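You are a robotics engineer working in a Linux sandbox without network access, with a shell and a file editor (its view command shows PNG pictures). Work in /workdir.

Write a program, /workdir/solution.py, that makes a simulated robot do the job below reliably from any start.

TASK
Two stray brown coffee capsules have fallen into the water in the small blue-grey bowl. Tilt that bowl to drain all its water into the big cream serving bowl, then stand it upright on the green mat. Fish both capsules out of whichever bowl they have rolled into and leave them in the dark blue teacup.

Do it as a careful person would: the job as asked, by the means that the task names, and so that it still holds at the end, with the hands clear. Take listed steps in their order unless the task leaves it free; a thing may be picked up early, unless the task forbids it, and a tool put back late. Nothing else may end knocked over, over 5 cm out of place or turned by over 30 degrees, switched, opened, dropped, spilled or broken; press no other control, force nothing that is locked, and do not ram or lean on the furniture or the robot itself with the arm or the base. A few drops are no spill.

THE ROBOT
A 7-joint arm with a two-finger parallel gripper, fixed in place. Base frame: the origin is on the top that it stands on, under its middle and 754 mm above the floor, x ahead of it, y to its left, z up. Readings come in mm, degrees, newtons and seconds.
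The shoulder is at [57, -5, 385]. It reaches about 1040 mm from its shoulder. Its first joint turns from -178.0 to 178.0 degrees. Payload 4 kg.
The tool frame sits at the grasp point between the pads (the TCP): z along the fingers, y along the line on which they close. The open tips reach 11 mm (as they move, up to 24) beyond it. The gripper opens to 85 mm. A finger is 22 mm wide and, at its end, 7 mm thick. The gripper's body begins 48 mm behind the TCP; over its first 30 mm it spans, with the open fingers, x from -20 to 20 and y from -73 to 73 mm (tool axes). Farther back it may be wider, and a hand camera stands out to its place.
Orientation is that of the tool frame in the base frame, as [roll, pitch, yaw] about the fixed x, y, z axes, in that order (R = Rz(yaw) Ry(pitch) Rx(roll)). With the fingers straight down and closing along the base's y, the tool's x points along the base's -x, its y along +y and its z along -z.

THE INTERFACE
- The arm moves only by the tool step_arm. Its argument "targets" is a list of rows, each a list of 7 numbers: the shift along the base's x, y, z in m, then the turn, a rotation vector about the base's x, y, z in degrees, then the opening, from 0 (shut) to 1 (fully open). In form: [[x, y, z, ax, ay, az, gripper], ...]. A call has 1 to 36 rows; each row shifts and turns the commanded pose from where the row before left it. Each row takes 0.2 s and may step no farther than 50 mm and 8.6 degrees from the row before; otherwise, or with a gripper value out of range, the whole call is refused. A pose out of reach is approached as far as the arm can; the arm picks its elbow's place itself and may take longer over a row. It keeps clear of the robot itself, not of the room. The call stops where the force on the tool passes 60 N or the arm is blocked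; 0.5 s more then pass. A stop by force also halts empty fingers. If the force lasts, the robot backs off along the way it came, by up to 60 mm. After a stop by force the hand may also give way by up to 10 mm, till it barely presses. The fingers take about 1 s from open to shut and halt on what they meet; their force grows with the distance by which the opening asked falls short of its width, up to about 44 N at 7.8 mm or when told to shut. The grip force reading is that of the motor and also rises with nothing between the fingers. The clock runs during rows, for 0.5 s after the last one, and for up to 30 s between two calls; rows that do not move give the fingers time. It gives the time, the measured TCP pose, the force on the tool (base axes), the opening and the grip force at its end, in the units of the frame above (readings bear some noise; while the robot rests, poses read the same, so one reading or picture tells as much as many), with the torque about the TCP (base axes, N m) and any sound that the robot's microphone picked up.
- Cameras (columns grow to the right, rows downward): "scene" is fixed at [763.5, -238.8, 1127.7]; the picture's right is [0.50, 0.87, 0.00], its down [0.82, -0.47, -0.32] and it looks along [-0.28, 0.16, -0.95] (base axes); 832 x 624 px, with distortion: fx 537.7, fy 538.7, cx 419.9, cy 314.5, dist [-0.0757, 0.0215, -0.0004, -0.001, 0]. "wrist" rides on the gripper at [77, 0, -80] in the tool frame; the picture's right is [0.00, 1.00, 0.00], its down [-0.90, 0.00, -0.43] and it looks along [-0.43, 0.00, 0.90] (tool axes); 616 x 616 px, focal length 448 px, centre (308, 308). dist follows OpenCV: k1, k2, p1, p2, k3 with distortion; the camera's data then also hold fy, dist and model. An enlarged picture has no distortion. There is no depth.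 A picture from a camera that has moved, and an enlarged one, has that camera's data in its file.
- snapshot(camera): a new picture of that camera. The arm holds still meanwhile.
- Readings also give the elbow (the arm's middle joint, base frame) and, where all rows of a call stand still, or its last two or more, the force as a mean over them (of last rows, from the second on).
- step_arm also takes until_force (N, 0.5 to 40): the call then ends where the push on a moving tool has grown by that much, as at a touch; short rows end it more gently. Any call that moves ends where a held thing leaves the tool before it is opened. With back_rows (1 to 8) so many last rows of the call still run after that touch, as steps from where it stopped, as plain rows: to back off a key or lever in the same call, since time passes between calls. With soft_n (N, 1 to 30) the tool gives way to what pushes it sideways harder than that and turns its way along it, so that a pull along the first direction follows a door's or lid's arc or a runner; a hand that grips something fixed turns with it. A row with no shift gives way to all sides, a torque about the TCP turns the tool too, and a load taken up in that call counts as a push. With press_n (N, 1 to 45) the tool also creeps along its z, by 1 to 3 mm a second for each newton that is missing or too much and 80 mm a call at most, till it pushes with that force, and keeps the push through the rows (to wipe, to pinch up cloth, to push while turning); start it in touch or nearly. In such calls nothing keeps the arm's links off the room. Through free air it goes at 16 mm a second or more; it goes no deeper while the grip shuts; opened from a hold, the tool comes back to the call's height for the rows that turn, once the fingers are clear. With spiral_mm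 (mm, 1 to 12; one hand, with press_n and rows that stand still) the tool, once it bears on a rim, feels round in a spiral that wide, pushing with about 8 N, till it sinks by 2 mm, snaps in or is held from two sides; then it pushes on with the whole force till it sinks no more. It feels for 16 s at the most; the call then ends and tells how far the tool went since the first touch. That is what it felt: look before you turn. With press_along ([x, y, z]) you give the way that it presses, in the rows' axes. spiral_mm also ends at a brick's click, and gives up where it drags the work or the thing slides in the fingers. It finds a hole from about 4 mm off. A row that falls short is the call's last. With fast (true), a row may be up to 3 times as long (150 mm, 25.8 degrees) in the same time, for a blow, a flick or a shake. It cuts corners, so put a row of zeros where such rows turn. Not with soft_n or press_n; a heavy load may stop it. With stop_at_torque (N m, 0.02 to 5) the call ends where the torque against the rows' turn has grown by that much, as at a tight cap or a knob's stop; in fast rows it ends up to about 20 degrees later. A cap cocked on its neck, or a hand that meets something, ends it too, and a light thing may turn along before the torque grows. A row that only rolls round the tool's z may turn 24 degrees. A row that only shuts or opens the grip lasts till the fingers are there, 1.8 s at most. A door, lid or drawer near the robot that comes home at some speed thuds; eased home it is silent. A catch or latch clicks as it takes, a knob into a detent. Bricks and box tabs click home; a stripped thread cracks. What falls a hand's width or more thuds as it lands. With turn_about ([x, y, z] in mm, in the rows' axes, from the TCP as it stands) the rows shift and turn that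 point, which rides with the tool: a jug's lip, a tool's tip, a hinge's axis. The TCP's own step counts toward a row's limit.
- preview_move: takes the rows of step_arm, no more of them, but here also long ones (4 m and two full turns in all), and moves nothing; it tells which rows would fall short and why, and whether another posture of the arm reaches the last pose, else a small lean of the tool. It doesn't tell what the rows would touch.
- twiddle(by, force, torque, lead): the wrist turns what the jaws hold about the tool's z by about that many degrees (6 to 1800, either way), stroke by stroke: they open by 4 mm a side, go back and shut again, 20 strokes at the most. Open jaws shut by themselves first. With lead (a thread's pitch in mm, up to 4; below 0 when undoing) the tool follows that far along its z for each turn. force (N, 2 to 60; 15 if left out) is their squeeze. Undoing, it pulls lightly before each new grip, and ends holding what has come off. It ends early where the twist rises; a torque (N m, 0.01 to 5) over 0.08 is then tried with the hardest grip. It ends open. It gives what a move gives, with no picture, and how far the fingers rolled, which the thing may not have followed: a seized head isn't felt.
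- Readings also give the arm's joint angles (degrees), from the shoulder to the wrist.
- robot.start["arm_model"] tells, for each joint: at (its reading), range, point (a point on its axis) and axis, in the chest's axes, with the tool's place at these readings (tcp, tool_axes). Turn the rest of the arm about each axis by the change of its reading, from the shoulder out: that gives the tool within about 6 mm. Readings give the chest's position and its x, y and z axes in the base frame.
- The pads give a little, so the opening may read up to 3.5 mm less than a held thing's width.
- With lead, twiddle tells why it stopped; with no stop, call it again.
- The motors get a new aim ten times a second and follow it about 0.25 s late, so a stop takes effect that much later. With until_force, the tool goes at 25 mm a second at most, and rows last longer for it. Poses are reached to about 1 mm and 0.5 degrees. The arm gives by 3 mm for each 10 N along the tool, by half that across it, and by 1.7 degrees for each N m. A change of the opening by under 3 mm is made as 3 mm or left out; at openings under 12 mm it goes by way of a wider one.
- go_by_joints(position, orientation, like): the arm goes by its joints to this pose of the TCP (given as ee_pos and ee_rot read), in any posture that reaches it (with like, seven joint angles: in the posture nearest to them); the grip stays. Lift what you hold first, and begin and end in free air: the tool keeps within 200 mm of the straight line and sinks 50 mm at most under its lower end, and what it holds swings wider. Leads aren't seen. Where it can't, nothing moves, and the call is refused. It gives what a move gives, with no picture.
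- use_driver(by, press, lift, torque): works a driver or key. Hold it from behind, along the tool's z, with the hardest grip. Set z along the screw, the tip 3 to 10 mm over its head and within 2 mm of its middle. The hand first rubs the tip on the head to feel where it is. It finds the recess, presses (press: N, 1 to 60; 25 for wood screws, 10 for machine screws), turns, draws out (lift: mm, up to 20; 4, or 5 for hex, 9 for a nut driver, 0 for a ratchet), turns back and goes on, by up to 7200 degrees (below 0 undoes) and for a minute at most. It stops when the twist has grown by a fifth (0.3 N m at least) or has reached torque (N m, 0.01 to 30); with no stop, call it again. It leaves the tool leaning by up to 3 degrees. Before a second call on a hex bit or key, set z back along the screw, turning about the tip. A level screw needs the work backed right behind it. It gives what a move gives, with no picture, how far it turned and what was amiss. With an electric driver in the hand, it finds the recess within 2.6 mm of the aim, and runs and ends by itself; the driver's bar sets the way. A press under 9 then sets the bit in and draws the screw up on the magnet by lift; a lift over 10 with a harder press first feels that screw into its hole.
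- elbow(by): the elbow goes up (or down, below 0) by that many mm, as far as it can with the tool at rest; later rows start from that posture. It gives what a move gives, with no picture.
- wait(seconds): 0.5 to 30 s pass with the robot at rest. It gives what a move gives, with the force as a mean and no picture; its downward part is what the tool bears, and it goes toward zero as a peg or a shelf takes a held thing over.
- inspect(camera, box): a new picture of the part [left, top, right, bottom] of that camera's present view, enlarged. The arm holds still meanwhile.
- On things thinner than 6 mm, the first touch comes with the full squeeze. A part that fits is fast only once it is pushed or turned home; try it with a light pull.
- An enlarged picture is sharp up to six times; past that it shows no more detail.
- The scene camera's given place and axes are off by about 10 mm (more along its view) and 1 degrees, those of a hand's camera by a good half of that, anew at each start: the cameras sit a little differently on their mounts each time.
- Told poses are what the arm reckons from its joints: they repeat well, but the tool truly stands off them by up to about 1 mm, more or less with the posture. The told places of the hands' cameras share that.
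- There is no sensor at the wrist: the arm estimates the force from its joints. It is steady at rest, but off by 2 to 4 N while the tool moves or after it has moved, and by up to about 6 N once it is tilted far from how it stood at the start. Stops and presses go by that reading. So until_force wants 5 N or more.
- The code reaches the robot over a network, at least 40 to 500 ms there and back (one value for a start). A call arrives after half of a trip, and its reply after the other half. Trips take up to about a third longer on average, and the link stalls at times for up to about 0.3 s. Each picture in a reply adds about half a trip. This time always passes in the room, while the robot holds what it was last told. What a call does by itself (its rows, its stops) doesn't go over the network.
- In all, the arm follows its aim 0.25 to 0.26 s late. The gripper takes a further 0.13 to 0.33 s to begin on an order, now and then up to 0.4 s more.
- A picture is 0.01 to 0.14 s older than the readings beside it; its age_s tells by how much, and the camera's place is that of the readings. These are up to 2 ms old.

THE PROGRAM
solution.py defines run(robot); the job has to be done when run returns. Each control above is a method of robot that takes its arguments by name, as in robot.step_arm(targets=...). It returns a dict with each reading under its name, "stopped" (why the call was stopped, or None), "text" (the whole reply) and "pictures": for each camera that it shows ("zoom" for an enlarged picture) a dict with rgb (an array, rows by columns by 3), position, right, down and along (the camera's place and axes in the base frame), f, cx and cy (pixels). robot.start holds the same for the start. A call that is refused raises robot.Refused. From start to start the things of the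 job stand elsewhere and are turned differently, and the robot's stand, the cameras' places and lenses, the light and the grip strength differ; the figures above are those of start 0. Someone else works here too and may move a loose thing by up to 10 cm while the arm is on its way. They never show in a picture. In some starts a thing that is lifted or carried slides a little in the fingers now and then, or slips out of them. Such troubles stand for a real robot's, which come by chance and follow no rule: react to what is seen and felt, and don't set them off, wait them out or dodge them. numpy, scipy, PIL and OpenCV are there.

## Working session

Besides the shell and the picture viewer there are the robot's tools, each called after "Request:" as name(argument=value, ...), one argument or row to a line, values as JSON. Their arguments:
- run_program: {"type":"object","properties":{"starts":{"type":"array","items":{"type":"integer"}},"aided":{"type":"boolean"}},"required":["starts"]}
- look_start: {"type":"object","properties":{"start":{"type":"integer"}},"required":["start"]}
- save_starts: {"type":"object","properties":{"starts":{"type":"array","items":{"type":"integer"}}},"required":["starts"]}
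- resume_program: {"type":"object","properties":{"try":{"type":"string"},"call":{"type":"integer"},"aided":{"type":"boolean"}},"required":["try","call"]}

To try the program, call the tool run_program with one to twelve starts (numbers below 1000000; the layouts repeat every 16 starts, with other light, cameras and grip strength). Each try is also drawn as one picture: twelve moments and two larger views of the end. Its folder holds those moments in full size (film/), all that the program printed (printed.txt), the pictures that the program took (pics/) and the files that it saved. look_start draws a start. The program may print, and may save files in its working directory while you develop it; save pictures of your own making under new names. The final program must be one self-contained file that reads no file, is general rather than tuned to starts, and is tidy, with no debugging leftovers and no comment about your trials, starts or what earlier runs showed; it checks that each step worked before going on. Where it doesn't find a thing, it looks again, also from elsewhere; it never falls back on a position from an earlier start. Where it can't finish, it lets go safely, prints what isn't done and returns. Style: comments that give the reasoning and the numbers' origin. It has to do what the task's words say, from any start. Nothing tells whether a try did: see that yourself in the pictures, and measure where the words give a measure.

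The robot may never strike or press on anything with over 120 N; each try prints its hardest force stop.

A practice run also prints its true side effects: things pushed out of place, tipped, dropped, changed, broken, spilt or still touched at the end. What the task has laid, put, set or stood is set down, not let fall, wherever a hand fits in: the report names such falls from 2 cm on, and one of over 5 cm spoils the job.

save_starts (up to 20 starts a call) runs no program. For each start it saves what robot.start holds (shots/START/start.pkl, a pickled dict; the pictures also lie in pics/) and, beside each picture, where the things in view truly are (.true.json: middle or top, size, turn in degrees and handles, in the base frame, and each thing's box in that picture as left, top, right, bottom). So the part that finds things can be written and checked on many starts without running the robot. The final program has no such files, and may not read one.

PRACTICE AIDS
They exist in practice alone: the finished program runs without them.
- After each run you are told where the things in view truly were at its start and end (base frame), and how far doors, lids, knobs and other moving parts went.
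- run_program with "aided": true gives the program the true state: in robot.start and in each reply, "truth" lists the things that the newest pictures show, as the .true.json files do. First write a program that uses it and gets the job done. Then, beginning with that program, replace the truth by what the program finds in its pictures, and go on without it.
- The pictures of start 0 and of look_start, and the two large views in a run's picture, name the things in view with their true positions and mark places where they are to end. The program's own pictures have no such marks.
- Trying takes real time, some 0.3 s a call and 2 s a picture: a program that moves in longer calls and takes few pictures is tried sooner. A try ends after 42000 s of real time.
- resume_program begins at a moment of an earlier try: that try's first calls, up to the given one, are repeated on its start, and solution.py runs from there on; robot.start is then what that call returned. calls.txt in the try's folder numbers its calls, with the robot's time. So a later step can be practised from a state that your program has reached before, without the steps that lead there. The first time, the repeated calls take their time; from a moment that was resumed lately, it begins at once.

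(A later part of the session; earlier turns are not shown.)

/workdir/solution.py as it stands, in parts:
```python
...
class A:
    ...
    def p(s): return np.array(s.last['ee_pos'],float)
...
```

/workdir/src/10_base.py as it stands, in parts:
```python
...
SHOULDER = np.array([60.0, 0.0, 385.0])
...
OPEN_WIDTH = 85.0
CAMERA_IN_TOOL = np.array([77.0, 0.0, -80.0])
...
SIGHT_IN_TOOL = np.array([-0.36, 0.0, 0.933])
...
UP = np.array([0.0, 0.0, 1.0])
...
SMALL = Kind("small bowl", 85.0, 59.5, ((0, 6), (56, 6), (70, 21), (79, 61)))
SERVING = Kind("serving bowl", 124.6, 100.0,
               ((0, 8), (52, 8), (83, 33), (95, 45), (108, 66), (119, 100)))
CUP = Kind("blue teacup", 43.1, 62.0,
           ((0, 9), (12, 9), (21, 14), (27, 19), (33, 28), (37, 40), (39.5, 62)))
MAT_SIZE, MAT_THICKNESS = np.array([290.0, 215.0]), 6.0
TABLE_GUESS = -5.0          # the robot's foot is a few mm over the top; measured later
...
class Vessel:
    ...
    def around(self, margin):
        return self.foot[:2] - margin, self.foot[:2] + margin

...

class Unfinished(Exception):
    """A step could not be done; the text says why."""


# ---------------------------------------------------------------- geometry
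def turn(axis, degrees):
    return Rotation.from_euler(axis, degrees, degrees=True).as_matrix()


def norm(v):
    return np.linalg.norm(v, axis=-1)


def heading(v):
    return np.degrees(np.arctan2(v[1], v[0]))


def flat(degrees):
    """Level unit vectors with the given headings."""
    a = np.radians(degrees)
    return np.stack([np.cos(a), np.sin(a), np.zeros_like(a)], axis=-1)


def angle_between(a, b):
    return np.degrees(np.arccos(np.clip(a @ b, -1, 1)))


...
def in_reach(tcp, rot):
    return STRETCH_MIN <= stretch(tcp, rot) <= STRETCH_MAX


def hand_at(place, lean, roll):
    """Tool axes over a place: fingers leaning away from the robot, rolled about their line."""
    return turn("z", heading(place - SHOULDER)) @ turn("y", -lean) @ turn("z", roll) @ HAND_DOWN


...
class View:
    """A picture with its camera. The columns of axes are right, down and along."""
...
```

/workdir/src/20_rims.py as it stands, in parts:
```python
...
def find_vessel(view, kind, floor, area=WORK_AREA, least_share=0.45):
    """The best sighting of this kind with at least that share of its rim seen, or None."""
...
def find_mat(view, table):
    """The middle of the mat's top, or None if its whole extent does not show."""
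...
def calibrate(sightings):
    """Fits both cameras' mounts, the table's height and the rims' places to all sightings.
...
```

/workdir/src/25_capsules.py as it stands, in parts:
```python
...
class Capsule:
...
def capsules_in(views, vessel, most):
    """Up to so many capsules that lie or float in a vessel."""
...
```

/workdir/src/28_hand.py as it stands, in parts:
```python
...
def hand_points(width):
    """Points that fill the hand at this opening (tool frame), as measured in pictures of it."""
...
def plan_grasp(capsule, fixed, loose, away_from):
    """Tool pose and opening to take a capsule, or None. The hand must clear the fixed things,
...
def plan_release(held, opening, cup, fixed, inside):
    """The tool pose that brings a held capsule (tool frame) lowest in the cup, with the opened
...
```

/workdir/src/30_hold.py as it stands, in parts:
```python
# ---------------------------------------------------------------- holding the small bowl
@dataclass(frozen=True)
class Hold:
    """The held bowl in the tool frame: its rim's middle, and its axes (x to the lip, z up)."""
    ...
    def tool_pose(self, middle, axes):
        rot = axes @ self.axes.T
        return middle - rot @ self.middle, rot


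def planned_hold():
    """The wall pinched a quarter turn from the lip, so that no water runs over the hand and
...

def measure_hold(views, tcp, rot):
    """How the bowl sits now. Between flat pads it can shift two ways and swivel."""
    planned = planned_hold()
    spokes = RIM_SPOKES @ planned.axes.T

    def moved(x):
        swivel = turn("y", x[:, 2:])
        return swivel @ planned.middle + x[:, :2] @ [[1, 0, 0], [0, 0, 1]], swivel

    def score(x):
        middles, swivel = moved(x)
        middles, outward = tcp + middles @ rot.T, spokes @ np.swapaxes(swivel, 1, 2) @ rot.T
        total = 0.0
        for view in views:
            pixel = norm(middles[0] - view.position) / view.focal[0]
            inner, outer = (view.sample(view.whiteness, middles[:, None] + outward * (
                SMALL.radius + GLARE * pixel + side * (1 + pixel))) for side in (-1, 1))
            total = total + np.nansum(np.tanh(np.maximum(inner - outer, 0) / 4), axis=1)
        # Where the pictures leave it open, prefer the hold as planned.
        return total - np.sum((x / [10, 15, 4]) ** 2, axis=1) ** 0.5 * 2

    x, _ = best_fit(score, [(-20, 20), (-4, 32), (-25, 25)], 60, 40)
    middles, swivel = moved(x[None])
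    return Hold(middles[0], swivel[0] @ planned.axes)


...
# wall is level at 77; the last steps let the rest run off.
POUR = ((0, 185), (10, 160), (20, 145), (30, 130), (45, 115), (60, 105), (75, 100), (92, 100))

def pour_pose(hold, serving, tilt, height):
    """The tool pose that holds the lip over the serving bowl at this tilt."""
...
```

```bash
cd /workdir && cat > src/40_arm.py <<'E'


# ---------------------------------------------------------------- the arm
# Paces, as mm and degrees for each row of 0.2 s.
BRISK = (40, 7)             # an empty hand, just under the limits of a row
STEADY = (25, 5)            # with something dry in the hand
GENTLE = (12, 3)            # with water, which stands 20 under the rim, and close to things
POURING = (10, 1.3)
CREEPING = (2.5, 1)         # leaving or meeting a support
TOUCH = 6.0                 # N; the force reading is off by up to 4 on the move
TRAVEL_HEIGHT = 185.0       # of the TCP over the table: the tips clear the wine glasses


class Arm:
    """The robot's controls in terms of poses, with a watch on what the hand holds."""

    def __init__(self, robot):
        self.robot = robot
        self.reading = robot.start
        self.opening = OPEN_WIDTH
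        self.mounts = {"wrist": np.zeros(6), "scene": np.zeros(6)}
        self.trail = []     # the poses since the held thing was taken; empty if there is none

    @property
    def tcp(self):
        return np.array(self.reading["ee_pos"], float)

    @property
    def rot(self):
        return turn("xyz", self.reading["ee_rot"])

    @property
    def width(self):
        return self.reading["grip_width"]

    @property
    def gripping(self):
        # Shut on nothing, the motor pushes as well, but the pads meet.
        return self.reading["finger_force"] > 8 and self.width > 2

    def look(self, camera):
        picture = self.robot.snapshot(camera=camera)["pictures"][camera]
        return View(camera, picture, self.mounts[camera])

    def step(self, motion, count, **options):
        row = [float(x) for x in (*motion, self.opening / OPEN_WIDTH)]
        self.reading = self.robot.step_arm(targets=[row] * count, **options)
        return self.reading["stopped"]

    def grip(self, opening):
        self.opening = opening
        self.step(np.zeros(6), 1)

    def hold_on(self):
        self.trail = [(self.tcp, self.rot)]

    def let_go(self, opening):
        self.trail = []
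        self.grip(opening)

    def check_grip(self):
        if self.trail and not self.gripping:
            self.step(np.zeros(6), 2)       # one reading may catch the fingers settling
            if not self.gripping:
                self.trail = []
                raise Mishap("it slipped out of the fingers")

    def move(self, tcp, rot, pace=BRISK, to_touch=False):
        """Goes straight to a pose. With to_touch it ends at a touch, and tells if it did."""
        options = {"until_force": TOUCH} if to_touch else {}
        for _ in range(5):
            shift = tcp - self.tcp
            twist = Rotation.from_matrix(rot @ self.rot.T).as_rotvec(degrees=True)
            if norm(shift) < 2 and norm(twist) < 1:     # twice what the arm is good for
                if self.trail:
                    self.trail.append((tcp, rot))
                return False
            count = int(np.ceil(max(norm(shift) / pace[0], norm(twist) / pace[1])))
            stopped = self.step(np.r_[shift / 1000, twist] / count, min(count, 36), **options)
            self.check_grip()
            if stopped and to_touch:
                return True
            if stopped:
                raise Mishap(f"the arm was stopped: {stopped}")
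        raise Mishap("the arm fell short of a pose")

    def draw_back(self, distance, pace=STEADY):
        self.move(self.tcp - distance * self.rot[:, 2], self.rot, pace)

    def travel(self, tcp, rot, pace=BRISK, height=TRAVEL_HEIGHT):
        """Goes to a pose by way of a height that clears the tableware."""
        height += TABLE_GUESS
        if norm(tcp - self.tcp) > 20 or angle_between(self.rot[:, 0], rot[:, 0]) > 20:
            start, end = (np.array([*p[:2], max(p[2], height)]) for p in (self.tcp, tcp))
            self.move(*within_reach(start, self.rot), pace)
            # The short way round may run the last joint into its stop: turn through mid-range.
            if angle_between(self.rot[:, 0], rot[:, 0]) > 120:
                middle = (start + end) / 2
                self.move(*within_reach(middle, hand_at(middle, 0, 0)), pace)
            self.move(*within_reach(end, rot), pace)
        self.move(tcp, rot, pace)

    def look_at(self, target, distance, lean=0, roll=0):
        """A picture from the hand, leaning as asked or as nearly so as the arm reaches."""
        self.travel(*within_reach(target, hand_at(target, lean, roll),
                                  CAMERA_IN_TOOL + distance * SIGHT_IN_TOOL))
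        self.robot.wait(seconds=0.5)        # the picture is older than the pose beside it
        return self.look("wrist")

    def park(self):
        """High and to the right, out of the scene camera's way, with all joints mid-range."""
        place = SHOULDER + 475 * flat(-44)
        if self.tcp[2] < place[2] - 50:
            self.travel(place, hand_at(place, 0, 0))
        self.reading = self.robot.go_by_joints(
            position=place.tolist(), like=[-44, 20, 0, 85, 0, 75, 0],
            orientation=Rotation.from_matrix(hand_at(place, 0, 0)).as_euler("xyz", True).tolist())
E
cat > src/50_job.py <<'E'


# ---------------------------------------------------------------- the job
class Job:
    def __init__(self, robot):
        self.arm = Arm(robot)
        self.table = TABLE_GUESS
        self.vessels = {}       # by kind, as last seen
        self.mat = None         # the middle of its top
        self.bare_spot = None   # where the small bowl stood: nothing else stands there
        self.hold = None        # how the small bowl sits in the hand
        self.drained = False
        self.in_cup = []        # the capsules last seen there

    @property
    def bowl_on_mat(self):
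        # Within 35 of the middle, its foot is on the mat with 15 to spare.
        return self.drained and norm(self.vessels[SMALL].foot - self.mat) < 35

    def undone(self):
        steps = {"draining the small bowl": self.drained,
                 "standing it on the mat": self.bowl_on_mat,
                 "putting both capsules into the teacup": len(self.in_cup) == 2}
        return [step for step, done in steps.items() if not done]

    def work(self):
        self.survey()
        # With no mishap this takes three rounds: the bowl and each capsule.
        for _ in range(12):
            step = self.undone()[0]
            try:
                if self.bowl_on_mat:
                    self.move_capsule()
                else:
                    self.move_bowl()
            except Mishap as mishap:
                print(f"While {step}: {mishap}.")
                self.free_hand()
                self.look_over()
            if not self.undone():
                self.look_over()
            if not self.undone():
                return
        raise Unfinished("too many attempts failed")

    def free_hand(self):
        """Puts what is held back where it was taken, the way it came, and goes up."""
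        arm = self.arm
        if arm.trail:
            first, *others = arm.trail
            for pose in reversed(others):
                arm.move(*pose, GENTLE)
            arm.move(*first, CREEPING, to_touch=True)
        arm.let_go(min(OPEN_WIDTH, max(WALL_OPENING, arm.width + 6)))
        arm.draw_back(np.clip(self.table + TRAVEL_HEIGHT - arm.tcp[2], 0, 100))

    # ------------------------------------------------------------ looking
    def overviews(self):
        """The table from the scene camera, and then from the hand at several places."""
        self.arm.park()
        yield self.arm.look("scene")
        for reach, way in ((400, -15), (700, -15), (700, 10), (450, 20), (350, 45)):
            yield self.arm.look_at(SHOULDER * [1, 1, 0] + reach * flat(way), 520)

    def look_over(self):
        """Finds the mat and the three vessels anew."""
        mat, found = None, {}
        for view in self.overviews():
            mat = find_mat(view, self.table) if mat is None else mat
            for kind in (SMALL, SERVING, CUP):
                found[kind] = found.get(kind) or find_vessel(view, kind, self.table)
            if mat is not None and all(found.values()):
                self.mat = mat
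                self.vessels = {kind: sighting.vessel for kind, sighting in found.items()}
                return list(found.values())
        missing = [kind.name for kind in found if not found[kind]] + ["mat"] * (mat is None)
        raise Unfinished("not found standing on the table: " + ", ".join(missing))

    def survey(self):
        """Calibrates the cameras on the three rims, seen from near and far and from all sides."""
        for _ in range(3):
            sightings = self.look_over()
            small, serving, cup = (self.vessels[kind].rim for kind in (SMALL, SERVING, CUP))
            between = (serving + cup) / 2
            for pose in ((small, 320, 0, 70), (small, 260, 10, 0), (small, 320, 0, -70),
                         (between, 460, 25, -50), (serving, 360, 45, 0), (cup, 280, 40, 0),
                         (between, 460, 25, 50), ((small + serving + cup) / 3, 520, 25, 0)):
                view = self.arm.look_at(*pose)
                # Before calibration the scene camera's places are off by up to 45.
                sightings += filter(None, (find_vessel(view, kind, self.table, v.around(70), 0.6)
                                           for kind, v in self.vessels.items()))
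            mounts, table, vessels, misfit = calibrate(sightings)
            # Rims fit to under 1. A worse fit means that one was moved between the pictures.
            if misfit < 1.5 and len(sightings) >= 10:
                self.arm.mounts, self.table = mounts, table
                self.look_over()
                self.vessels, self.bare_spot = vessels, vessels[SMALL].foot
                return
        raise Unfinished("the pictures of the rims do not agree")

    def sight(self, view, kind, least_share):
        """Updates a vessel's place if this picture shows it near where it was last seen."""
        old = self.vessels[kind]
        floor = self.mat[2] if norm(old.foot - self.mat) < MAT_SIZE[1] / 2 else self.table
        # Someone may have moved it by up to 100.
        sighting = find_vessel(view, kind, floor, old.around(120), least_share)
        if sighting:
            self.vessels[kind] = sighting.vessel
        return sighting is not None

    def still_there(self, view, kind, least_share):
        old = self.vessels[kind]
        return self.sight(view, kind, least_share) and norm(self.vessels[kind].foot - old.foot) < 4

    def look_into(self, kind):
        """Measures a vessel and the capsules in it, in pictures from three sides."""
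        self.arm.opening = OPEN_WIDTH       # takes the fingers out of the picture
        for _ in range(3):
            rim, views = self.vessels[kind].rim, []
            # Begin on the side where the camera is now.
            side = 1 if self.arm.rot[:, 0] @ flat(heading(rim - SHOULDER) + 90) > 0 else -1
            for roll in (70 * side, 0, -70 * side):
                views.append(self.arm.look_at(rim - 30 * UP, 270, roll=roll))
                if not self.still_there(views[-1], kind, 0.4):
                    break
            else:
                return capsules_in(views, self.vessels[kind], 2)
            if np.array_equal(rim, self.vessels[kind].rim):
                self.look_over()
        raise Mishap(f"the {kind.name} was not seen at rest")

    # ------------------------------------------------------------ the small bowl
    def move_bowl(self):
        self.take_bowl()
        if not self.drained:
            self.drain()
        self.stand_bowl()

    def take_bowl(self):
        arm, self.hold = self.arm, planned_hold()
        for _ in range(4):
            tcp, rot = bowl_grasp(self.vessels[SMALL], [self.vessels[SERVING], self.vessels[CUP]])
            arm.opening = WALL_OPENING
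            # From 70 back the tips are 40 over the rim, and the camera sees most of it.
            arm.travel(tcp - 70 * rot[:, 2], rot)
            if self.still_there(arm.look("wrist"), SMALL, 0.3):
                break
        else:
            raise Mishap("the small bowl was not where it had been seen")
        tcp, rot = self.hold.tool_pose(self.vessels[SMALL].rim, rot @ self.hold.axes)
        if arm.move(tcp, rot, GENTLE, to_touch=True):
            raise Mishap("the fingers met something on their way to the small bowl")
        arm.grip(0)
        if not arm.gripping or arm.width > 9:       # the wall is 5 or 6 thick
            raise Mishap("the fingers missed the small bowl's wall")
        arm.hold_on()
        arm.move(tcp + 15 * UP, rot, CREEPING)
        self.carry(self.vessels[SMALL].foot + CARRY_HEIGHT * UP, heading(rot @ self.hold.axes[:, 0]))

    def carry(self, middle, way, pace=GENTLE, to_touch=False):
        """Brings the held bowl level, with its rim's middle there and its lip that way."""
        return self.arm.move(*self.hold.tool_pose(middle, turn("z", way)), pace, to_touch)

    def check_hold(self):
        views = [self.arm.look("scene"), self.arm.look("wrist")]
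        self.hold = measure_hold(views, self.arm.tcp, self.arm.rot)
        return views

    def drain(self):
        arm = self.arm
        for stage, (tilt, height) in enumerate(POUR):
            pace = POURING if tilt else GENTLE
            arm.move(*pour_pose(self.hold, self.vessels[SERVING], tilt, height), pace)
            if stage % 2 == 0:
                # Either bowl may have shifted. The hand and its load hide much of the big rim.
                seen = any(self.sight(view, SERVING, 0.28) for view in self.check_hold())
                if not seen and stage == 0:
                    raise Mishap("the serving bowl was not where it had been seen")
                arm.move(*pour_pose(self.hold, self.vessels[SERVING], tilt, height), pace)
        arm.robot.wait(seconds=3)       # for the last film of water
        self.check_hold()
        arm.check_grip()
        self.drained = angle_between(arm.rot @ self.hold.axes[:, 2], UP) > DRAINED_TILT
        for tilt, height in POUR[-2::-2]:
            # A little higher on the way back, since nothing is left to splash.
            arm.move(*pour_pose(self.hold, self.vessels[SERVING], tilt, height + 10), STEADY)
        if not self.drained:
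            raise Mishap("the small bowl swivelled in the fingers")

    def stand_bowl(self):
        arm = self.arm
        # The hand ends on the mat's right front, away from the tall glasses behind it.
        way = heading(self.mat - SHOULDER) + 50
        # By way of the bare spot the bowl passes over the least tableware.
        self.carry(self.bare_spot + CARRY_HEIGHT * UP, way + 70, STEADY)
        self.carry(self.mat + CARRY_HEIGHT * UP, way, STEADY)
        self.check_hold()
        self.carry(self.mat + (SMALL.height + 22) * UP, way, GENTLE)
        if not self.carry(self.mat + (SMALL.height - 10) * UP, way, CREEPING, to_touch=True):
            raise Mishap("the mat was not felt under the bowl")
        arm.let_go(WALL_OPENING)
        self.vessels[SMALL] = Vessel(SMALL, self.mat)
        arm.draw_back(100)
        if not self.sight(arm.look("wrist"), SMALL, 0.4):
            raise Mishap("the small bowl was not seen upright on the mat")

    # ------------------------------------------------------------ the capsules
    def move_capsule(self):
        self.take_capsule(*self.next_capsule())
        self.in_cup = self.look_into(CUP)

    def next_capsule(self):
        for kind in (SMALL, SERVING):
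            capsules = self.look_into(kind)
            if capsules:
                return capsules, self.vessels[kind]
        raise Unfinished("no capsule was found")

    def take_capsule(self, capsules, ground):
        arm = self.arm
        fixed = list(self.vessels.values())
        capsule = capsules[0]
        tcp, rot, arm.opening = plan_grasp(capsule, fixed, capsules[1:], [])
        arm.travel(*within_reach(tcp - 90 * rot[:, 2], rot))
        arm.look("wrist")
        arm.move(tcp - 40 * rot[:, 2], rot, STEADY)
        arm.move(tcp, rot, GENTLE, to_touch=True)
        arm.look("wrist")
        for opening in (38, 34, 30, 26, 22):
            arm.grip(opening)
            if arm.gripping:
                break
        else:
            raise Mishap("the fingers missed the capsule")
        arm.hold_on()
        held = Capsule((capsule.centre - arm.tcp) @ rot * [1, 0, 1], capsule.axis @ rot)
        arm.draw_back(90)
        arm.look("wrist")
        cup = self.vessels[CUP]
        tcp, rot = plan_release(held, arm.width + 6, cup, [self.vessels[SERVING]], self.in_cup)
        arm.travel(*within_reach(tcp - 90 * rot[:, 2], rot), STEADY)
        self.still_there(arm.look("wrist"), CUP, 0.3)
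        tcp = tcp + self.vessels[CUP].foot - cup.foot
        arm.move(tcp - 45 * rot[:, 2], rot, STEADY)
        arm.move(tcp, rot, GENTLE, to_touch=True)
        arm.look("wrist")
        arm.let_go(arm.width + 6)
        arm.look("wrist")
        arm.draw_back(90, GENTLE)


def run(robot):
    job = Job(robot)
    try:
        job.work()
    except (Unfinished, robot.Refused) as trouble:
        print(f"Stopped, as {trouble}. Not done: {'; '.join(job.undone())}.")
        job.free_hand()
E
python3 - <<'E'
s=open('/workdir/src/10_base.py').read()
s=s.replace('''class Unfinished(Exception):
    """A step could not be done; the text says why."""
''','''class Unfinished(Exception):
    """The job cannot go on; the text says why."""


class Mishap(Unfinished):
    """A step went wrong in a way that a new look and a new attempt may mend."""
''')
s=s.replace('''def hand_at(place''','''def within_reach(place, rot, offset=np.zeros(3)):
    """The pose that puts a point of the tool at a place, leant only as far as reach demands."""
    sideways = flat(heading(place - SHOULDER) - 90)
    for lean in sorted(range(-40, 61, 2), key=abs):
        leant = Rotation.from_rotvec(lean * sideways, degrees=True).as_matrix() @ rot
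        if in_reach(place - leant @ offset, leant):
            return place - leant @ offset, leant
    raise Unfinished("a place is out of reach")


def hand_at(place''')
open('/workdir/src/10_base.py','w').write(s)
s=open('/workdir/src/30_hold.py').read()
s=s.replace('''@dataclass(frozen=True)
class Hold''','''WALL_OPENING = 34.0         # 14 of play on either side of the wall
CARRY_HEIGHT = 190.0        # of the rim over the table: the foot is 30 over the serving bowl


@dataclass(frozen=True)
class Hold''')
s=s.replace('''def measure_hold''','''def bowl_grasp(bowl, others):
    """The tool pose to take the bowl: on its left as the robot sees it, or as near that as
    there is room. Its near side is too close to the base for the wrist."""
    for swing in sorted(range(-100, 41, 10), key=abs):
        way = heading(bowl.foot - SHOULDER) + 180 + swing
        tcp, rot = planned_hold().tool_pose(bowl.rim, turn("z", way))
        if (in_reach(tcp, rot) and in_reach(tcp - 70 * rot[:, 2], rot)
                and gap(others, tcp + hand_points(WALL_OPENING) @ rot.T) > 10):
            return tcp, rot
    raise Unfinished("the hand has no room at the small bowl")


def measure_hold''')
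s=s.replace("POUR = ((0, 185), (10, 160),","DRAINED_TILT = 82\nPOUR = ((0, CARRY_HEIGHT), (10, 165),")
open('/workdir/src/30_hold.py','w').write(s)
E
cat > dev/hook.py <<'E'


# ---- dev hook
import pickle, time, traceback, sys
np.set_printoptions(precision=1, suppress=True, linewidth=200)
class Spy:
    def __init__(s, r): s.r=r; s.start=r.start; s.Refused=r.Refused; s.log=[]; s.last=r.start; s.lines=[]; s.cpu=time.process_time()
    def __getattr__(s, n):
        def f(**k):
            dt=time.process_time()-s.cpu
            out=getattr(s.r,n)(**k)
            fr=sys._getframe(1); who=[]; job=None
            while fr:
                o=fr.f_locals.get('self')
                if isinstance(o,Job): who.append(fr.f_code.co_name); job=o
                fr=fr.f_back
            who='<'.join(who[:2])
            if 'ee_pos' in out: s.last=out
            if out.get('pictures'):
                s.log.append(dict(name=who,cam=k['camera'],pic=dict(list(out['pictures'].values())[0]),p=np.array(s.last['ee_pos']),R=turn('xyz',s.last['ee_rot']),truth=out.get('truth'),w=s.last['grip_width'],
                    mounts=dict(job.arm.mounts),table=job.table,V={k.name:v.foot for k,v in job.vessels.items()},mat=job.mat,call=len(s.lines)+1))
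                s.lines.append(f"{len(s.lines)+1} {who} cpu{dt:.1f} PIC#{len(s.log)-1} {k['camera']} "+' '.join(f"{x['name'][:7]}{x['centre']}/{x['tilt']}" for x in out.get('truth') or [] if 'centre' in x).replace('.0','').replace(', ',','))
            else:
                t=k.get('targets')
                s.lines.append(f"{len(s.lines)+1} {who} cpu{dt:.1f} {n[:4]} {len(t) if t else ''} t{out['time_s']:.0f} {np.array(out['ee_pos'])} {np.round(out['ee_rot']).astype(int)} F{np.array(out['contact_force'])} ask{t[0][6]*85 if t else -1:.0f} w{out['grip_width']} f{out['finger_force']} q{np.round(out['joint angles']).astype(int)} {out['stopped'] or ''} {out.get('sound') or ''}")
            s.cpu=time.process_time()
            return out
        return f
_run=run
def run(robot):
    s=Spy(robot)
    try: _run(s)
    except Exception: print(traceback.format_exc()[-1500:])
    pickle.dump(s.log,open('log.pkl','wb')); open('log.txt','w').write('\n'.join(s.lines)+'\n')
E
cat > dev/mk.sh <<'E'
cd /workdir; cat src/*.py $@ > solution.py; python3 -c "import solution"
E
sh dev/mk.sh dev/hook.py; df -h /workdir | tail -1
```

```text
/dev/vda        252G  2.0G   80G   3% /
```

Request:
run_program(
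  starts=[0,3],
  aided=true,
)

```text
start 0: the program ran to its end; ended at 67 s after 39 calls; force stops 0; side effects: water bowl is still touched; picture: runs/009_start0/film.png
truly, at the start (base frame, mm): washing-up bowl middle [447.0, -84.0, 26.0], turned -6.0 degrees; serving bowl middle [853.0, -130.0, 46.0], turned -2.0 degrees; table mat top [339.0, 179.0, 2.0], turned -6.0 degrees; coffee capsule middle [467.0, -86.0, 28.0], turned -28.0 degrees; teacup middle [820.0, 91.0, 27.0], turned 107.0 degrees; coffee capsule middle [427.0, -82.0, 28.0], turned -25.0 degrees
truly, at the end (base frame, mm): washing-up bowl middle [889.0, -77.0, 155.0], turned 56.0 degrees; serving bowl middle [853.0, -130.0, 46.0], turned -2.0 degrees; table mat top [339.0, 179.0, 2.0], turned -6.0 degrees; coffee capsule middle [904.0, -34.0, 158.0], turned 32.0 degrees; teacup middle [820.0, 91.0, 27.0], turned 107.0 degrees; coffee capsule middle [870.0, -111.0, 156.0], turned 50.0 degrees; sugar bowl lid middle [821.0, 224.0, 72.0], turned -6.0 degrees; teaspoon middle [684.0, 113.0, 3.0], turned 88.0 degrees; napkin middle [1005.0, 110.0, -3.0], its own corners [[899.0, 14.0, -4.0], [905.0, 14.0, -3.0], [903.0, 21.0, -2.0], [901.0, 25.0, 0.0]], 26% lying open; sugar bowl middle [821.0, 224.0, 28.0], turned -6.0 degrees; teaspoon middle [639.0, 118.0, 3.0], turned 84.0 degrees; blueberry middle [561.0, 101.0, 6.0], turned -6.0 degrees; milk jug middle [694.0, 263.0, 46.0], turned -26.0 degrees; blueberry middle [537.0, 103.0, 6.0], turned -126.0 degrees; berry dish middle [537.0, 103.0, 6.0], turned -6.0 degrees; blueberry middle [523.0, 84.0, 6.0], turned 154.0 degrees
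owl()
    ~~~~~~~~~~~~~~^^
  File "solution.py", line 925, in move_bowl
    self.drain()
    ~~~~~~~~~~^^
  File "solution.py", line 965, in drain
    seen = any(self.sight(view, SERVING, 0.28) for view in self.check_hold())
                                                           ~~~~~~~~~~~~~~~^^
  File "solution.py", line 954, in check_hold
    views = [self.arm.look("scene"), self.arm.look("wrist")]
             ~~~~~~~~~~~~~^^^^^^^^^
  File "solution.py", line 714, in look
    picture = self.robot.snapshot(camera=camera)["pictures"][camera]
              ~~~~~~~~~~~~~~~~~~~^^^^^^^^^^^^^^^
  File "solution.py", line 1069, in f
    s.lines.append(f"{len(s.lines)+1} {who} cpu{dt:.1f} PIC#{len(s.log)-1} {k['camera']} "+' '.join(f"{x['name'][:7]}{x['centre']}/{x['tilt']}" for x in out.get('truth') or [] if 'centre' in x).replace('.0','').replace(', ',','))
                                                                                           ~~~~~~~~^^^^^^^^^^^^^^^^^^^^^^^^^^^^^^^^^^^^^^^^^^^^^^^^^^^^^^^^^^^^^^^^^^^^^^^^^^^^^^^^^^^^^^^^^^^^^^
  File "solution.py", line 1069, in <genexpr>
    s.lines.append(f"{len(s.lines)+1} {who} cpu{dt:.1f} PIC#{len(s.log)-1} {k['camera']} "+' '.join(f"{x['name'][:7]}{x['centre']}/{x['tilt']}" for x in out.get('truth') or [] if 'centre' in x).replace('.0','').replace(', ',','))
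                                                                                                                                    ~^^^^^^^^
KeyError: 'tilt'

start 3: the program ran to its end; ended at 116 s after 67 calls; force stops 0; side effects: water bowl is still touched; picture: runs/009_start3/film.png
truly, at the start (base frame, mm): washing-up bowl middle [401.0, -7.0, 25.0], turned -3.0 degrees; serving bowl middle [718.0, -32.0, 44.0], turned 87.0 degrees; table mat top [278.0, 249.0, 0.0], turned -3.0 degrees; coffee capsule middle [421.0, -8.0, 31.0], turned -26.0 degrees; teacup middle [761.0, 181.0, 25.0], turned -174.0 degrees; coffee capsule middle [381.0, -6.0, 31.0], turned -9.0 degrees
truly, at the end (base frame, mm): washing-up bowl middle [280.0, 251.0, 165.0], turned -82.0 degrees; serving bowl middle [718.0, -32.0, 44.0], turned 87.0 degrees; table mat top [278.0, 249.0, 0.0], turned -3.0 degrees; coffee capsule middle [750.0, -79.0, 31.0], turned -178.0 degrees; teacup middle [761.0, 181.0, 25.0], turned -174.0 degrees; coffee capsule middle [725.0, 31.0, 31.0], turned -49.0 degrees; table mat middle [278.0, 249.0, -3.0], turned -3.0 degrees; clip jar clasp middle [331.0, 425.0, 58.0], turned to 0.0 degrees (shut 0.0, open 140.0); teacup middle [487.0, 320.0, 25.0], turned -33.0 degrees; blueberry middle [469.0, 206.0, 4.0], turned 77.0 degrees; redcurrant middle [456.0, 186.0, 3.0], turned 117.0 degrees; berry dish middle [480.0, 185.0, 5.0], turned -3.0 degrees; clip jar lid middle [334.0, 473.0, 60.0], turned to -0.0 degrees (shut 0.0, open 215.0); wine glass middle [196.0, 423.0, 73.0], turned -3.0 degrees; clip jar middle [334.0, 473.0, 23.0], turned 87.0 degrees; water jug middle [504.0, 474.0, 99.0], turned -13.0 degrees
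truly, parts that move: clip jar clasp turns from 0 (shut) to 140 (open) degrees: 0 at the start, 0 to 0 on the way, 0 at the end; clip jar lid turns from 0 (shut) to 215 (open) degrees: -0 at the start, -0 to -0 on the way, -0 at the end
44, in run
    job.work()
    ~~~~~~~~^^
  File "solution.py", line 824, in work
    self.move_bowl()
    ~~~~~~~~~~~~~~^^
  File "solution.py", line 926, in move_bowl
    self.stand_bowl()
    ~~~~~~~~~~~~~~~^^
  File "solution.py", line 986, in stand_bowl
    self.check_hold()
    ~~~~~~~~~~~~~~~^^
  File "solution.py", line 954, in check_hold
    views = [self.arm.look("scene"), self.arm.look("wrist")]
             ~~~~~~~~~~~~~^^^^^^^^^
  File "solution.py", line 714, in look
    picture = self.robot.snapshot(camera=camera)["pictures"][camera]
              ~~~~~~~~~~~~~~~~~~~^^^^^^^^^^^^^^^
  File "solution.py", line 1069, in f
    s.lines.append(f"{len(s.lines)+1} {who} cpu{dt:.1f} PIC#{len(s.log)-1} {k['camera']} "+' '.join(f"{x['name'][:7]}{x['centre']}/{x['tilt']}" for x in out.get('truth') or [] if 'centre' in x).replace('.0','').replace(', ',','))
                                                                                           ~~~~~~~~^^^^^^^^^^^^^^^^^^^^^^^^^^^^^^^^^^^^^^^^^^^^^^^^^^^^^^^^^^^^^^^^^^^^^^^^^^^^^^^^^^^^^^^^^^^^^^
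  File "solution.py", line 1069, in <genexpr>
    s.lines.append(f"{len(s.lines)+1} {who} cpu{dt:.1f} PIC#{len(s.log)-1} {k['camera']} "+' '.join(f"{x['name'][:7]}{x['centre']}/{x['tilt']}" for x in out.get('truth') or [] if 'centre' in x).replace('.0','').replace(', ',','))
                                                                                                                                    ~^^^^^^^^
KeyError: 'tilt'
```

```bash
cd /workdir && sed -i "s/if 'centre' in x).replace/if x['name'][:7] in ('washing','serving','coffee ','teacup')).replace/; s/\[-1500:\]/[-600:]/" dev/hook.py && sh dev/mk.sh dev/hook.py; wc -l src/*
```

```text
  206 src/10_base.py
  150 src/20_rims.py
  154 src/25_capsules.py
   77 src/28_hand.py
   85 src/30_hold.py
  117 src/40_arm.py
  258 src/50_job.py
 1047 total
```

Request:
run_program(
  starts=[0,3],
  aided=true,
)

```text
start 0: the program ran to its end; ended at 107 s after 62 calls; force stops 1, the hardest at 68 N; side effects: water bowl is still touched; picture: runs/010_start0/film.png
truly, at the start (base frame, mm): washing-up bowl middle [447.0, -84.0, 26.0], turned -6.0 degrees; serving bowl middle [853.0, -130.0, 46.0], turned -2.0 degrees; table mat top [339.0, 179.0, 2.0], turned -6.0 degrees; coffee capsule middle [467.0, -86.0, 28.0], turned -28.0 degrees; teacup middle [820.0, 91.0, 27.0], turned 107.0 degrees; coffee capsule middle [427.0, -82.0, 28.0], turned -25.0 degrees
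truly, at the end (base frame, mm): washing-up bowl middle [897.0, -80.0, 142.0], turned 56.0 degrees; serving bowl middle [853.0, -130.0, 46.0], turned -2.0 degrees; table mat top [339.0, 179.0, 2.0], turned -6.0 degrees; coffee capsule middle [889.0, -65.0, 144.0], turned 61.0 degrees; teacup middle [820.0, 91.0, 27.0], turned 107.0 degrees; coffee capsule middle [895.0, -119.0, 145.0], turned 19.0 degrees; sugar bowl lid middle [821.0, 224.0, 72.0], turned -6.0 degrees; teaspoon middle [684.0, 113.0, 3.0], turned 88.0 degrees; napkin middle [1005.0, 110.0, -3.0], its own corners [[899.0, 14.0, -4.0], [905.0, 14.0, -3.0], [903.0, 21.0, -2.0], [901.0, 25.0, 0.0]], 26% lying open; sugar bowl middle [821.0, 224.0, 28.0], turned -6.0 degrees; teaspoon middle [639.0, 118.0, 3.0], turned 84.0 degrees; blueberry middle [561.0, 101.0, 6.0], turned -6.0 degrees; milk jug middle [694.0, 263.0, 46.0], turned -26.0 degrees; blueberry middle [537.0, 103.0, 6.0], turned -126.0 degrees; berry dish middle [537.0, 103.0, 6.0], turned -6.0 degrees; blueberry middle [523.0, 84.0, 6.0], turned 154.0 degrees
truly, parts that move: clip jar clasp turns from 0 (shut) to 140 (open) degrees: 0 at the start, 0 to 0 on the way, 0 at the end
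While draining the small bowl: the arm fell short of a pose.
Stopped, as the arm was stopped: stopped in row 1: the force on the tool passed its limit at 68 N (the readings are from after the stop); the commanded pose is now the measured one. Not done: draining the small bowl; standing it on the mat; putting both capsules into the teacup.
d its limit at 68 N (the readings are from after the stop); the commanded pose is now the measured one

During handling of the above exception, another exception occurred:

Traceback (most recent call last):
  File "solution.py", line 1079, in run
    try: _run(s)
         ~~~~^^^
  File "solution.py", line 1047, in run
    job.free_hand()
    ~~~~~~~~~~~~~^^
  File "solution.py", line 841, in free_hand
    arm.move(*pose, GENTLE)
    ~~~~~~~~^^^^^^^^^^^^^^^
  File "solution.py", line 757, in move
    raise Mishap("the arm fell short of a pose")
<run_path>.Mishap: the arm fell short of a pose

start 3: the program ran to its end; ended at 305 s after 197 calls; force stops 0; side effects: none; picture: runs/010_start3/film.png
truly, at the start (base frame, mm): washing-up bowl middle [401.0, -7.0, 25.0], turned -3.0 degrees; serving bowl middle [718.0, -32.0, 44.0], turned 87.0 degrees; table mat top [278.0, 249.0, 0.0], turned -3.0 degrees; coffee capsule middle [421.0, -8.0, 31.0], turned -26.0 degrees; teacup middle [761.0, 181.0, 25.0], turned -174.0 degrees; coffee capsule middle [381.0, -6.0, 31.0], turned -9.0 degrees
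truly, at the end (base frame, mm): washing-up bowl middle [280.0, 249.0, 31.0], turned -81.0 degrees; serving bowl middle [718.0, -32.0, 44.0], turned 87.0 degrees; table mat top [278.0, 249.0, 0.0], turned -3.0 degrees; coffee capsule middle [716.0, 148.0, 8.0], turned -146.0 degrees; teacup middle [761.0, 181.0, 25.0], turned -178.0 degrees; coffee capsule middle [774.0, 174.0, 15.0], turned -1.0 degrees; teaspoon middle [626.0, 203.0, 1.0], turned 91.0 degrees; teaspoon middle [581.0, 205.0, 1.0], turned 87.0 degrees; redcurrant middle [491.0, 164.0, 3.0], turned -163.0 degrees; blueberry middle [504.0, 184.0, 4.0], turned -3.0 degrees; blueberry middle [467.0, 165.0, 4.0], turned 157.0 degrees; blueberry middle [480.0, 185.0, 4.0], turned -123.0 degrees; berry dish middle [480.0, 185.0, 5.0], turned -3.0 degrees; sugar bowl lid middle [757.0, 322.0, 70.0], turned -3.0 degrees; redcurrant middle [493.0, 205.0, 3.0], turned 37.0 degrees; napkin middle [947.0, 219.0, -4.0], its own corners [[847.0, 117.0, -5.0], [853.0, 117.0, -4.0], [851.0, 124.0, -3.0], [848.0, 128.0, -2.0]], 26% lying open
truly, parts that move: clip jar clasp turns from 0 (shut) to 140 (open) degrees: 0 at the start, 0 to 0 on the way, 0 at the end; clip jar lid turns from 0 (shut) to 215 (open) degrees: -0 at the start, -0 to -0 on the way, -0 at the end; lighter trigger slides from 0 (shut) to 9 (open) mm: -0 at the start, -0 to -0 on the way, -0 at the end
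Stopped, as no capsule was found. Not done: putting both capsules into the teacup.
```

```bash
cd /workdir; sed -n '30,$p' runs/010_start0/log.txt | cut -c1-230
```

```text
30 take_bowl<move_bowl cpu0.0 step 2 t50 [466.5   9.9 108.8] [166   0 -12] F[-1.4 -0.5  1.3] ask34 w34.0 f0.1 q[ 10  43  -2 110  24  34 -44]  
31 take_bowl<move_bowl cpu0.0 PIC#10 wrist washing[447,-84,26]/0 serving[853,-130,46]/0 coffee [467,-86,28]/65 teacup[820,91,27]/0 coffee [427,-82,28]/64 teacup[551,237,27]/0
32 take_bowl<move_bowl cpu0.1 step 6 t54 [461.5  -7.   41.4] [166   0 -12] F[-1.6 -0.3  2.1] ask34 w34.0 f0.1 q[ 10  52   3 111  27  24 -46]  
33 take_bowl<move_bowl cpu0.0 step 1 t55 [462.8  -7.5  41.5] [166   0 -12] F[ 1.8 -0.7  1. ] ask0 w4.4 f41.0 q[ 10  52   3 111  27  24 -46]  
34 take_bowl<move_bowl cpu0.0 step 7 t57 [461.9  -7.2  55.7] [166   0 -12] F[-0.7  1.   0.2] ask0 w4.1 f33.2 q[ 10  50   2 111  26  26 -45]  
35 carry<take_bowl cpu0.0 step 10 t60 [461.7  -7.6 172.3] [167   0 -12] F[-2.1 -0.6 -7.1] ask0 w4.1 f40.8 q[  4  35  -5 110  23  42 -39]  
36 drain<move_bowl cpu0.0 step 31 t67 [827.6 -25.2 173.4] [166   0  56] F[-0.8 -0.5 -5.7] ask0 w4.1 f40.7 q[ -3  72 -22  28  31  72  46]  
37 drain<move_bowl cpu0.0 step 1 t69 [827.9 -29.5 171.4] [166   0  56] F[-1.5  1.1 -6.8] ask0 w4.1 f40.6 q[ -4  72 -22  27  31  72  47]  
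38 drain<move_bowl cpu0.0 step 1 t70 [828.2 -26.9 170.9] [166   0  56] F[-1.   0.3 -5.3] ask0 w4.1 f41.0 q[ -4  72 -23  28  31  72  47]  
39 check_hold<drain cpu0.0 PIC#11 scene washing[892,-77,140]/1 serving[853,-130,46]/0 coffee [919,-39,143]/63 teacup[820,91,27]/0 coffee [887,-121,139]/62
40 check_hold<drain cpu0.0 PIC#12 wrist washing[892,-78,140]/1 serving[853,-130,46]/0 coffee [919,-39,141]/64 teacup[820,91,27]/0 coffee [887,-123,142]/63
41 drain<move_bowl cpu0.4 step 2 t72 [822.1 -21.  175.6] [168   1  58] F[-0.8  0.2 -5.7] ask0 w4.1 f40.4 q[ -3  72 -23  27  31  74  49]  
42 drain<move_bowl cpu0.0 step 2 t73 [822.8 -20.1 174.9] [167   1  58] F[-1.7 -1.2 -6.8] ask0 w4.1 f41.2 q[ -3  72 -23  29  31  72  48]  
43 drain<move_bowl cpu0.0 step 2 t74 [827.5 -20.4 194.9] [166   0  57] F[-0.4  0.3 -6.8] ask0 w4.1 f40.7 q[ -3  71 -22  27  31  74  48]  
44 drain<move_bowl cpu0.0 step 1 t74 [828.1 -20.8 196. ] [166   0  58] F[-0.4  0.1 -5.9] ask0 w4.1 f40.6 q[ -3  70 -23  28  30  73  49]  
45 drain<move_bowl cpu0.0 step 1 t75 [827.6 -20.6 195.9] [166   0  57] F[-1.2 -0.5 -6.4] ask0 w4.1 f40.8 q[ -3  70 -22  27  31  73  48]  
46 free_hand<work cpu0.0 step 3 t76 [826.  -26.  165.4] [167   0  56] F[-1.2  0.2 -5.9] ask0 w4.1 f40.3 q[ -4  73 -22  28  30  72  47]  
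47 free_hand<work cpu0.0 step 1 t77 [827.8 -28.1 169.3] [166   0  56] F[-1.   0.7 -5.9] ask0 w4.1 f40.9 q[ -3  73 -22  27  30  72  47]  
48 free_hand<work cpu0.0 step 1 t78 [827.2 -28.8 169.5] [167   0  56] F[-1.1  0.1 -7.3] ask0 w4.1 f41.0 q[ -4  73 -22  27  30  72  48]  
49 free_hand<work cpu0.0 step 1 t79 [828.2 -27.5 172.3] [166   0  56] F[-1.4  0.1 -6.3] ask0 w4.1 f41.0 q[ -3  73 -22  27  30  72  47]  
50 free_hand<work cpu0.0 step 31 t87 [465.6  -8.7 183.5] [166  -1 -12] F[-0.5 -0.4 -5.3] ask0 w4.1 f40.4 q[  4  34  -7 109  25  45 -41]  
51 free_hand<work cpu0.0 step 2 t88 [461.8  -7.9 171.9] [167   0 -12] F[-1.8 -0.3 -4. ] ask0 w4.1 f41.4 q[  4  35  -7 110  24  43 -40]  
52 free_hand<work cpu0.0 step 10 t90 [464.3  -6.   65.1] [166   0 -12] F[-0.9  2.2 11. ] ask0 w4.1 f40.9 q[  9  49  -1 110  29  29 -48]  
53 free_hand<work cpu0.0 step 1 t91 [464.1  -5.9  64.7] [166   0 -12] F[-4.4  5.3 31.2] ask0 w4.1 f41.2 q[  9  49   0 111  30  27 -48]  
54 free_hand<work cpu0.0 step 1 t92 [464.7  -5.1  64. ] [166  -1 -12] F[-4.7  8.6 45.3] ask0 w4.1 f40.7 q[  9  49   0 112  30  27 -48]  
55 free_hand<work cpu0.0 step 1 t93 [466.1  -2.8  62.2] [167   0 -12] F[-2.9 16.5 57. ] ask0 w4.8 f41.7 q[  8  49  -1 111  29  27 -48]  
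56 free_hand<work cpu0.0 step 1 t94 [465.1  -4.2  61.5] [166   0 -12] F[-2.3 -1.5 -4.9] ask0 w4.1 f40.0 q[  9  49   0 111  29  27 -48] stopped in row 1: the force on the tool passed its limit at 68 N (the readings are from after t
57 free_hand cpu0.0 step 10 t96 [462.8  -6.8 172.4] [167   0 -12] F[-1.5 -0.4 -8.3] ask0 w4.1 f40.7 q[  4  35  -5 110  23  42 -39]  
58 free_hand cpu0.0 step 31 t103 [827.1 -27.4 168.6] [167   0  56] F[-1.1  1.5 -6.3] ask0 w4.1 f40.9 q[ -4  73 -28  27  36  73  46]  
59 free_hand cpu0.0 step 1 t104 [826.4 -28.5 167.3] [167   0  56] F[ 0.9  0.5 -6.2] ask0 w4.1 f40.7 q[ -4  73 -28  27  36  73  46]  
60 free_hand cpu0.0 step 1 t104 [826.6 -27.5 168.4] [167   0  56] F[-0.6  1.4 -6. ] ask0 w4.1 f41.2 q[ -5  73 -28  28  36  72  46]  
61 free_hand cpu0.0 step 1 t105 [830.  -27.6 176.8] [166   0  56] F[-0.5  0.2 -7.2] ask0 w4.1 f40.9 q[ -4  73 -27  27  36  73  46]  
62 free_hand cpu0.0 step 1 t107 [832.1 -27.6 184.3] [166   0  56] F[-0.9  0.  -5.7] ask0 w4.1 f40.7 q[ -4  73 -27  25  36  74  46]  
```

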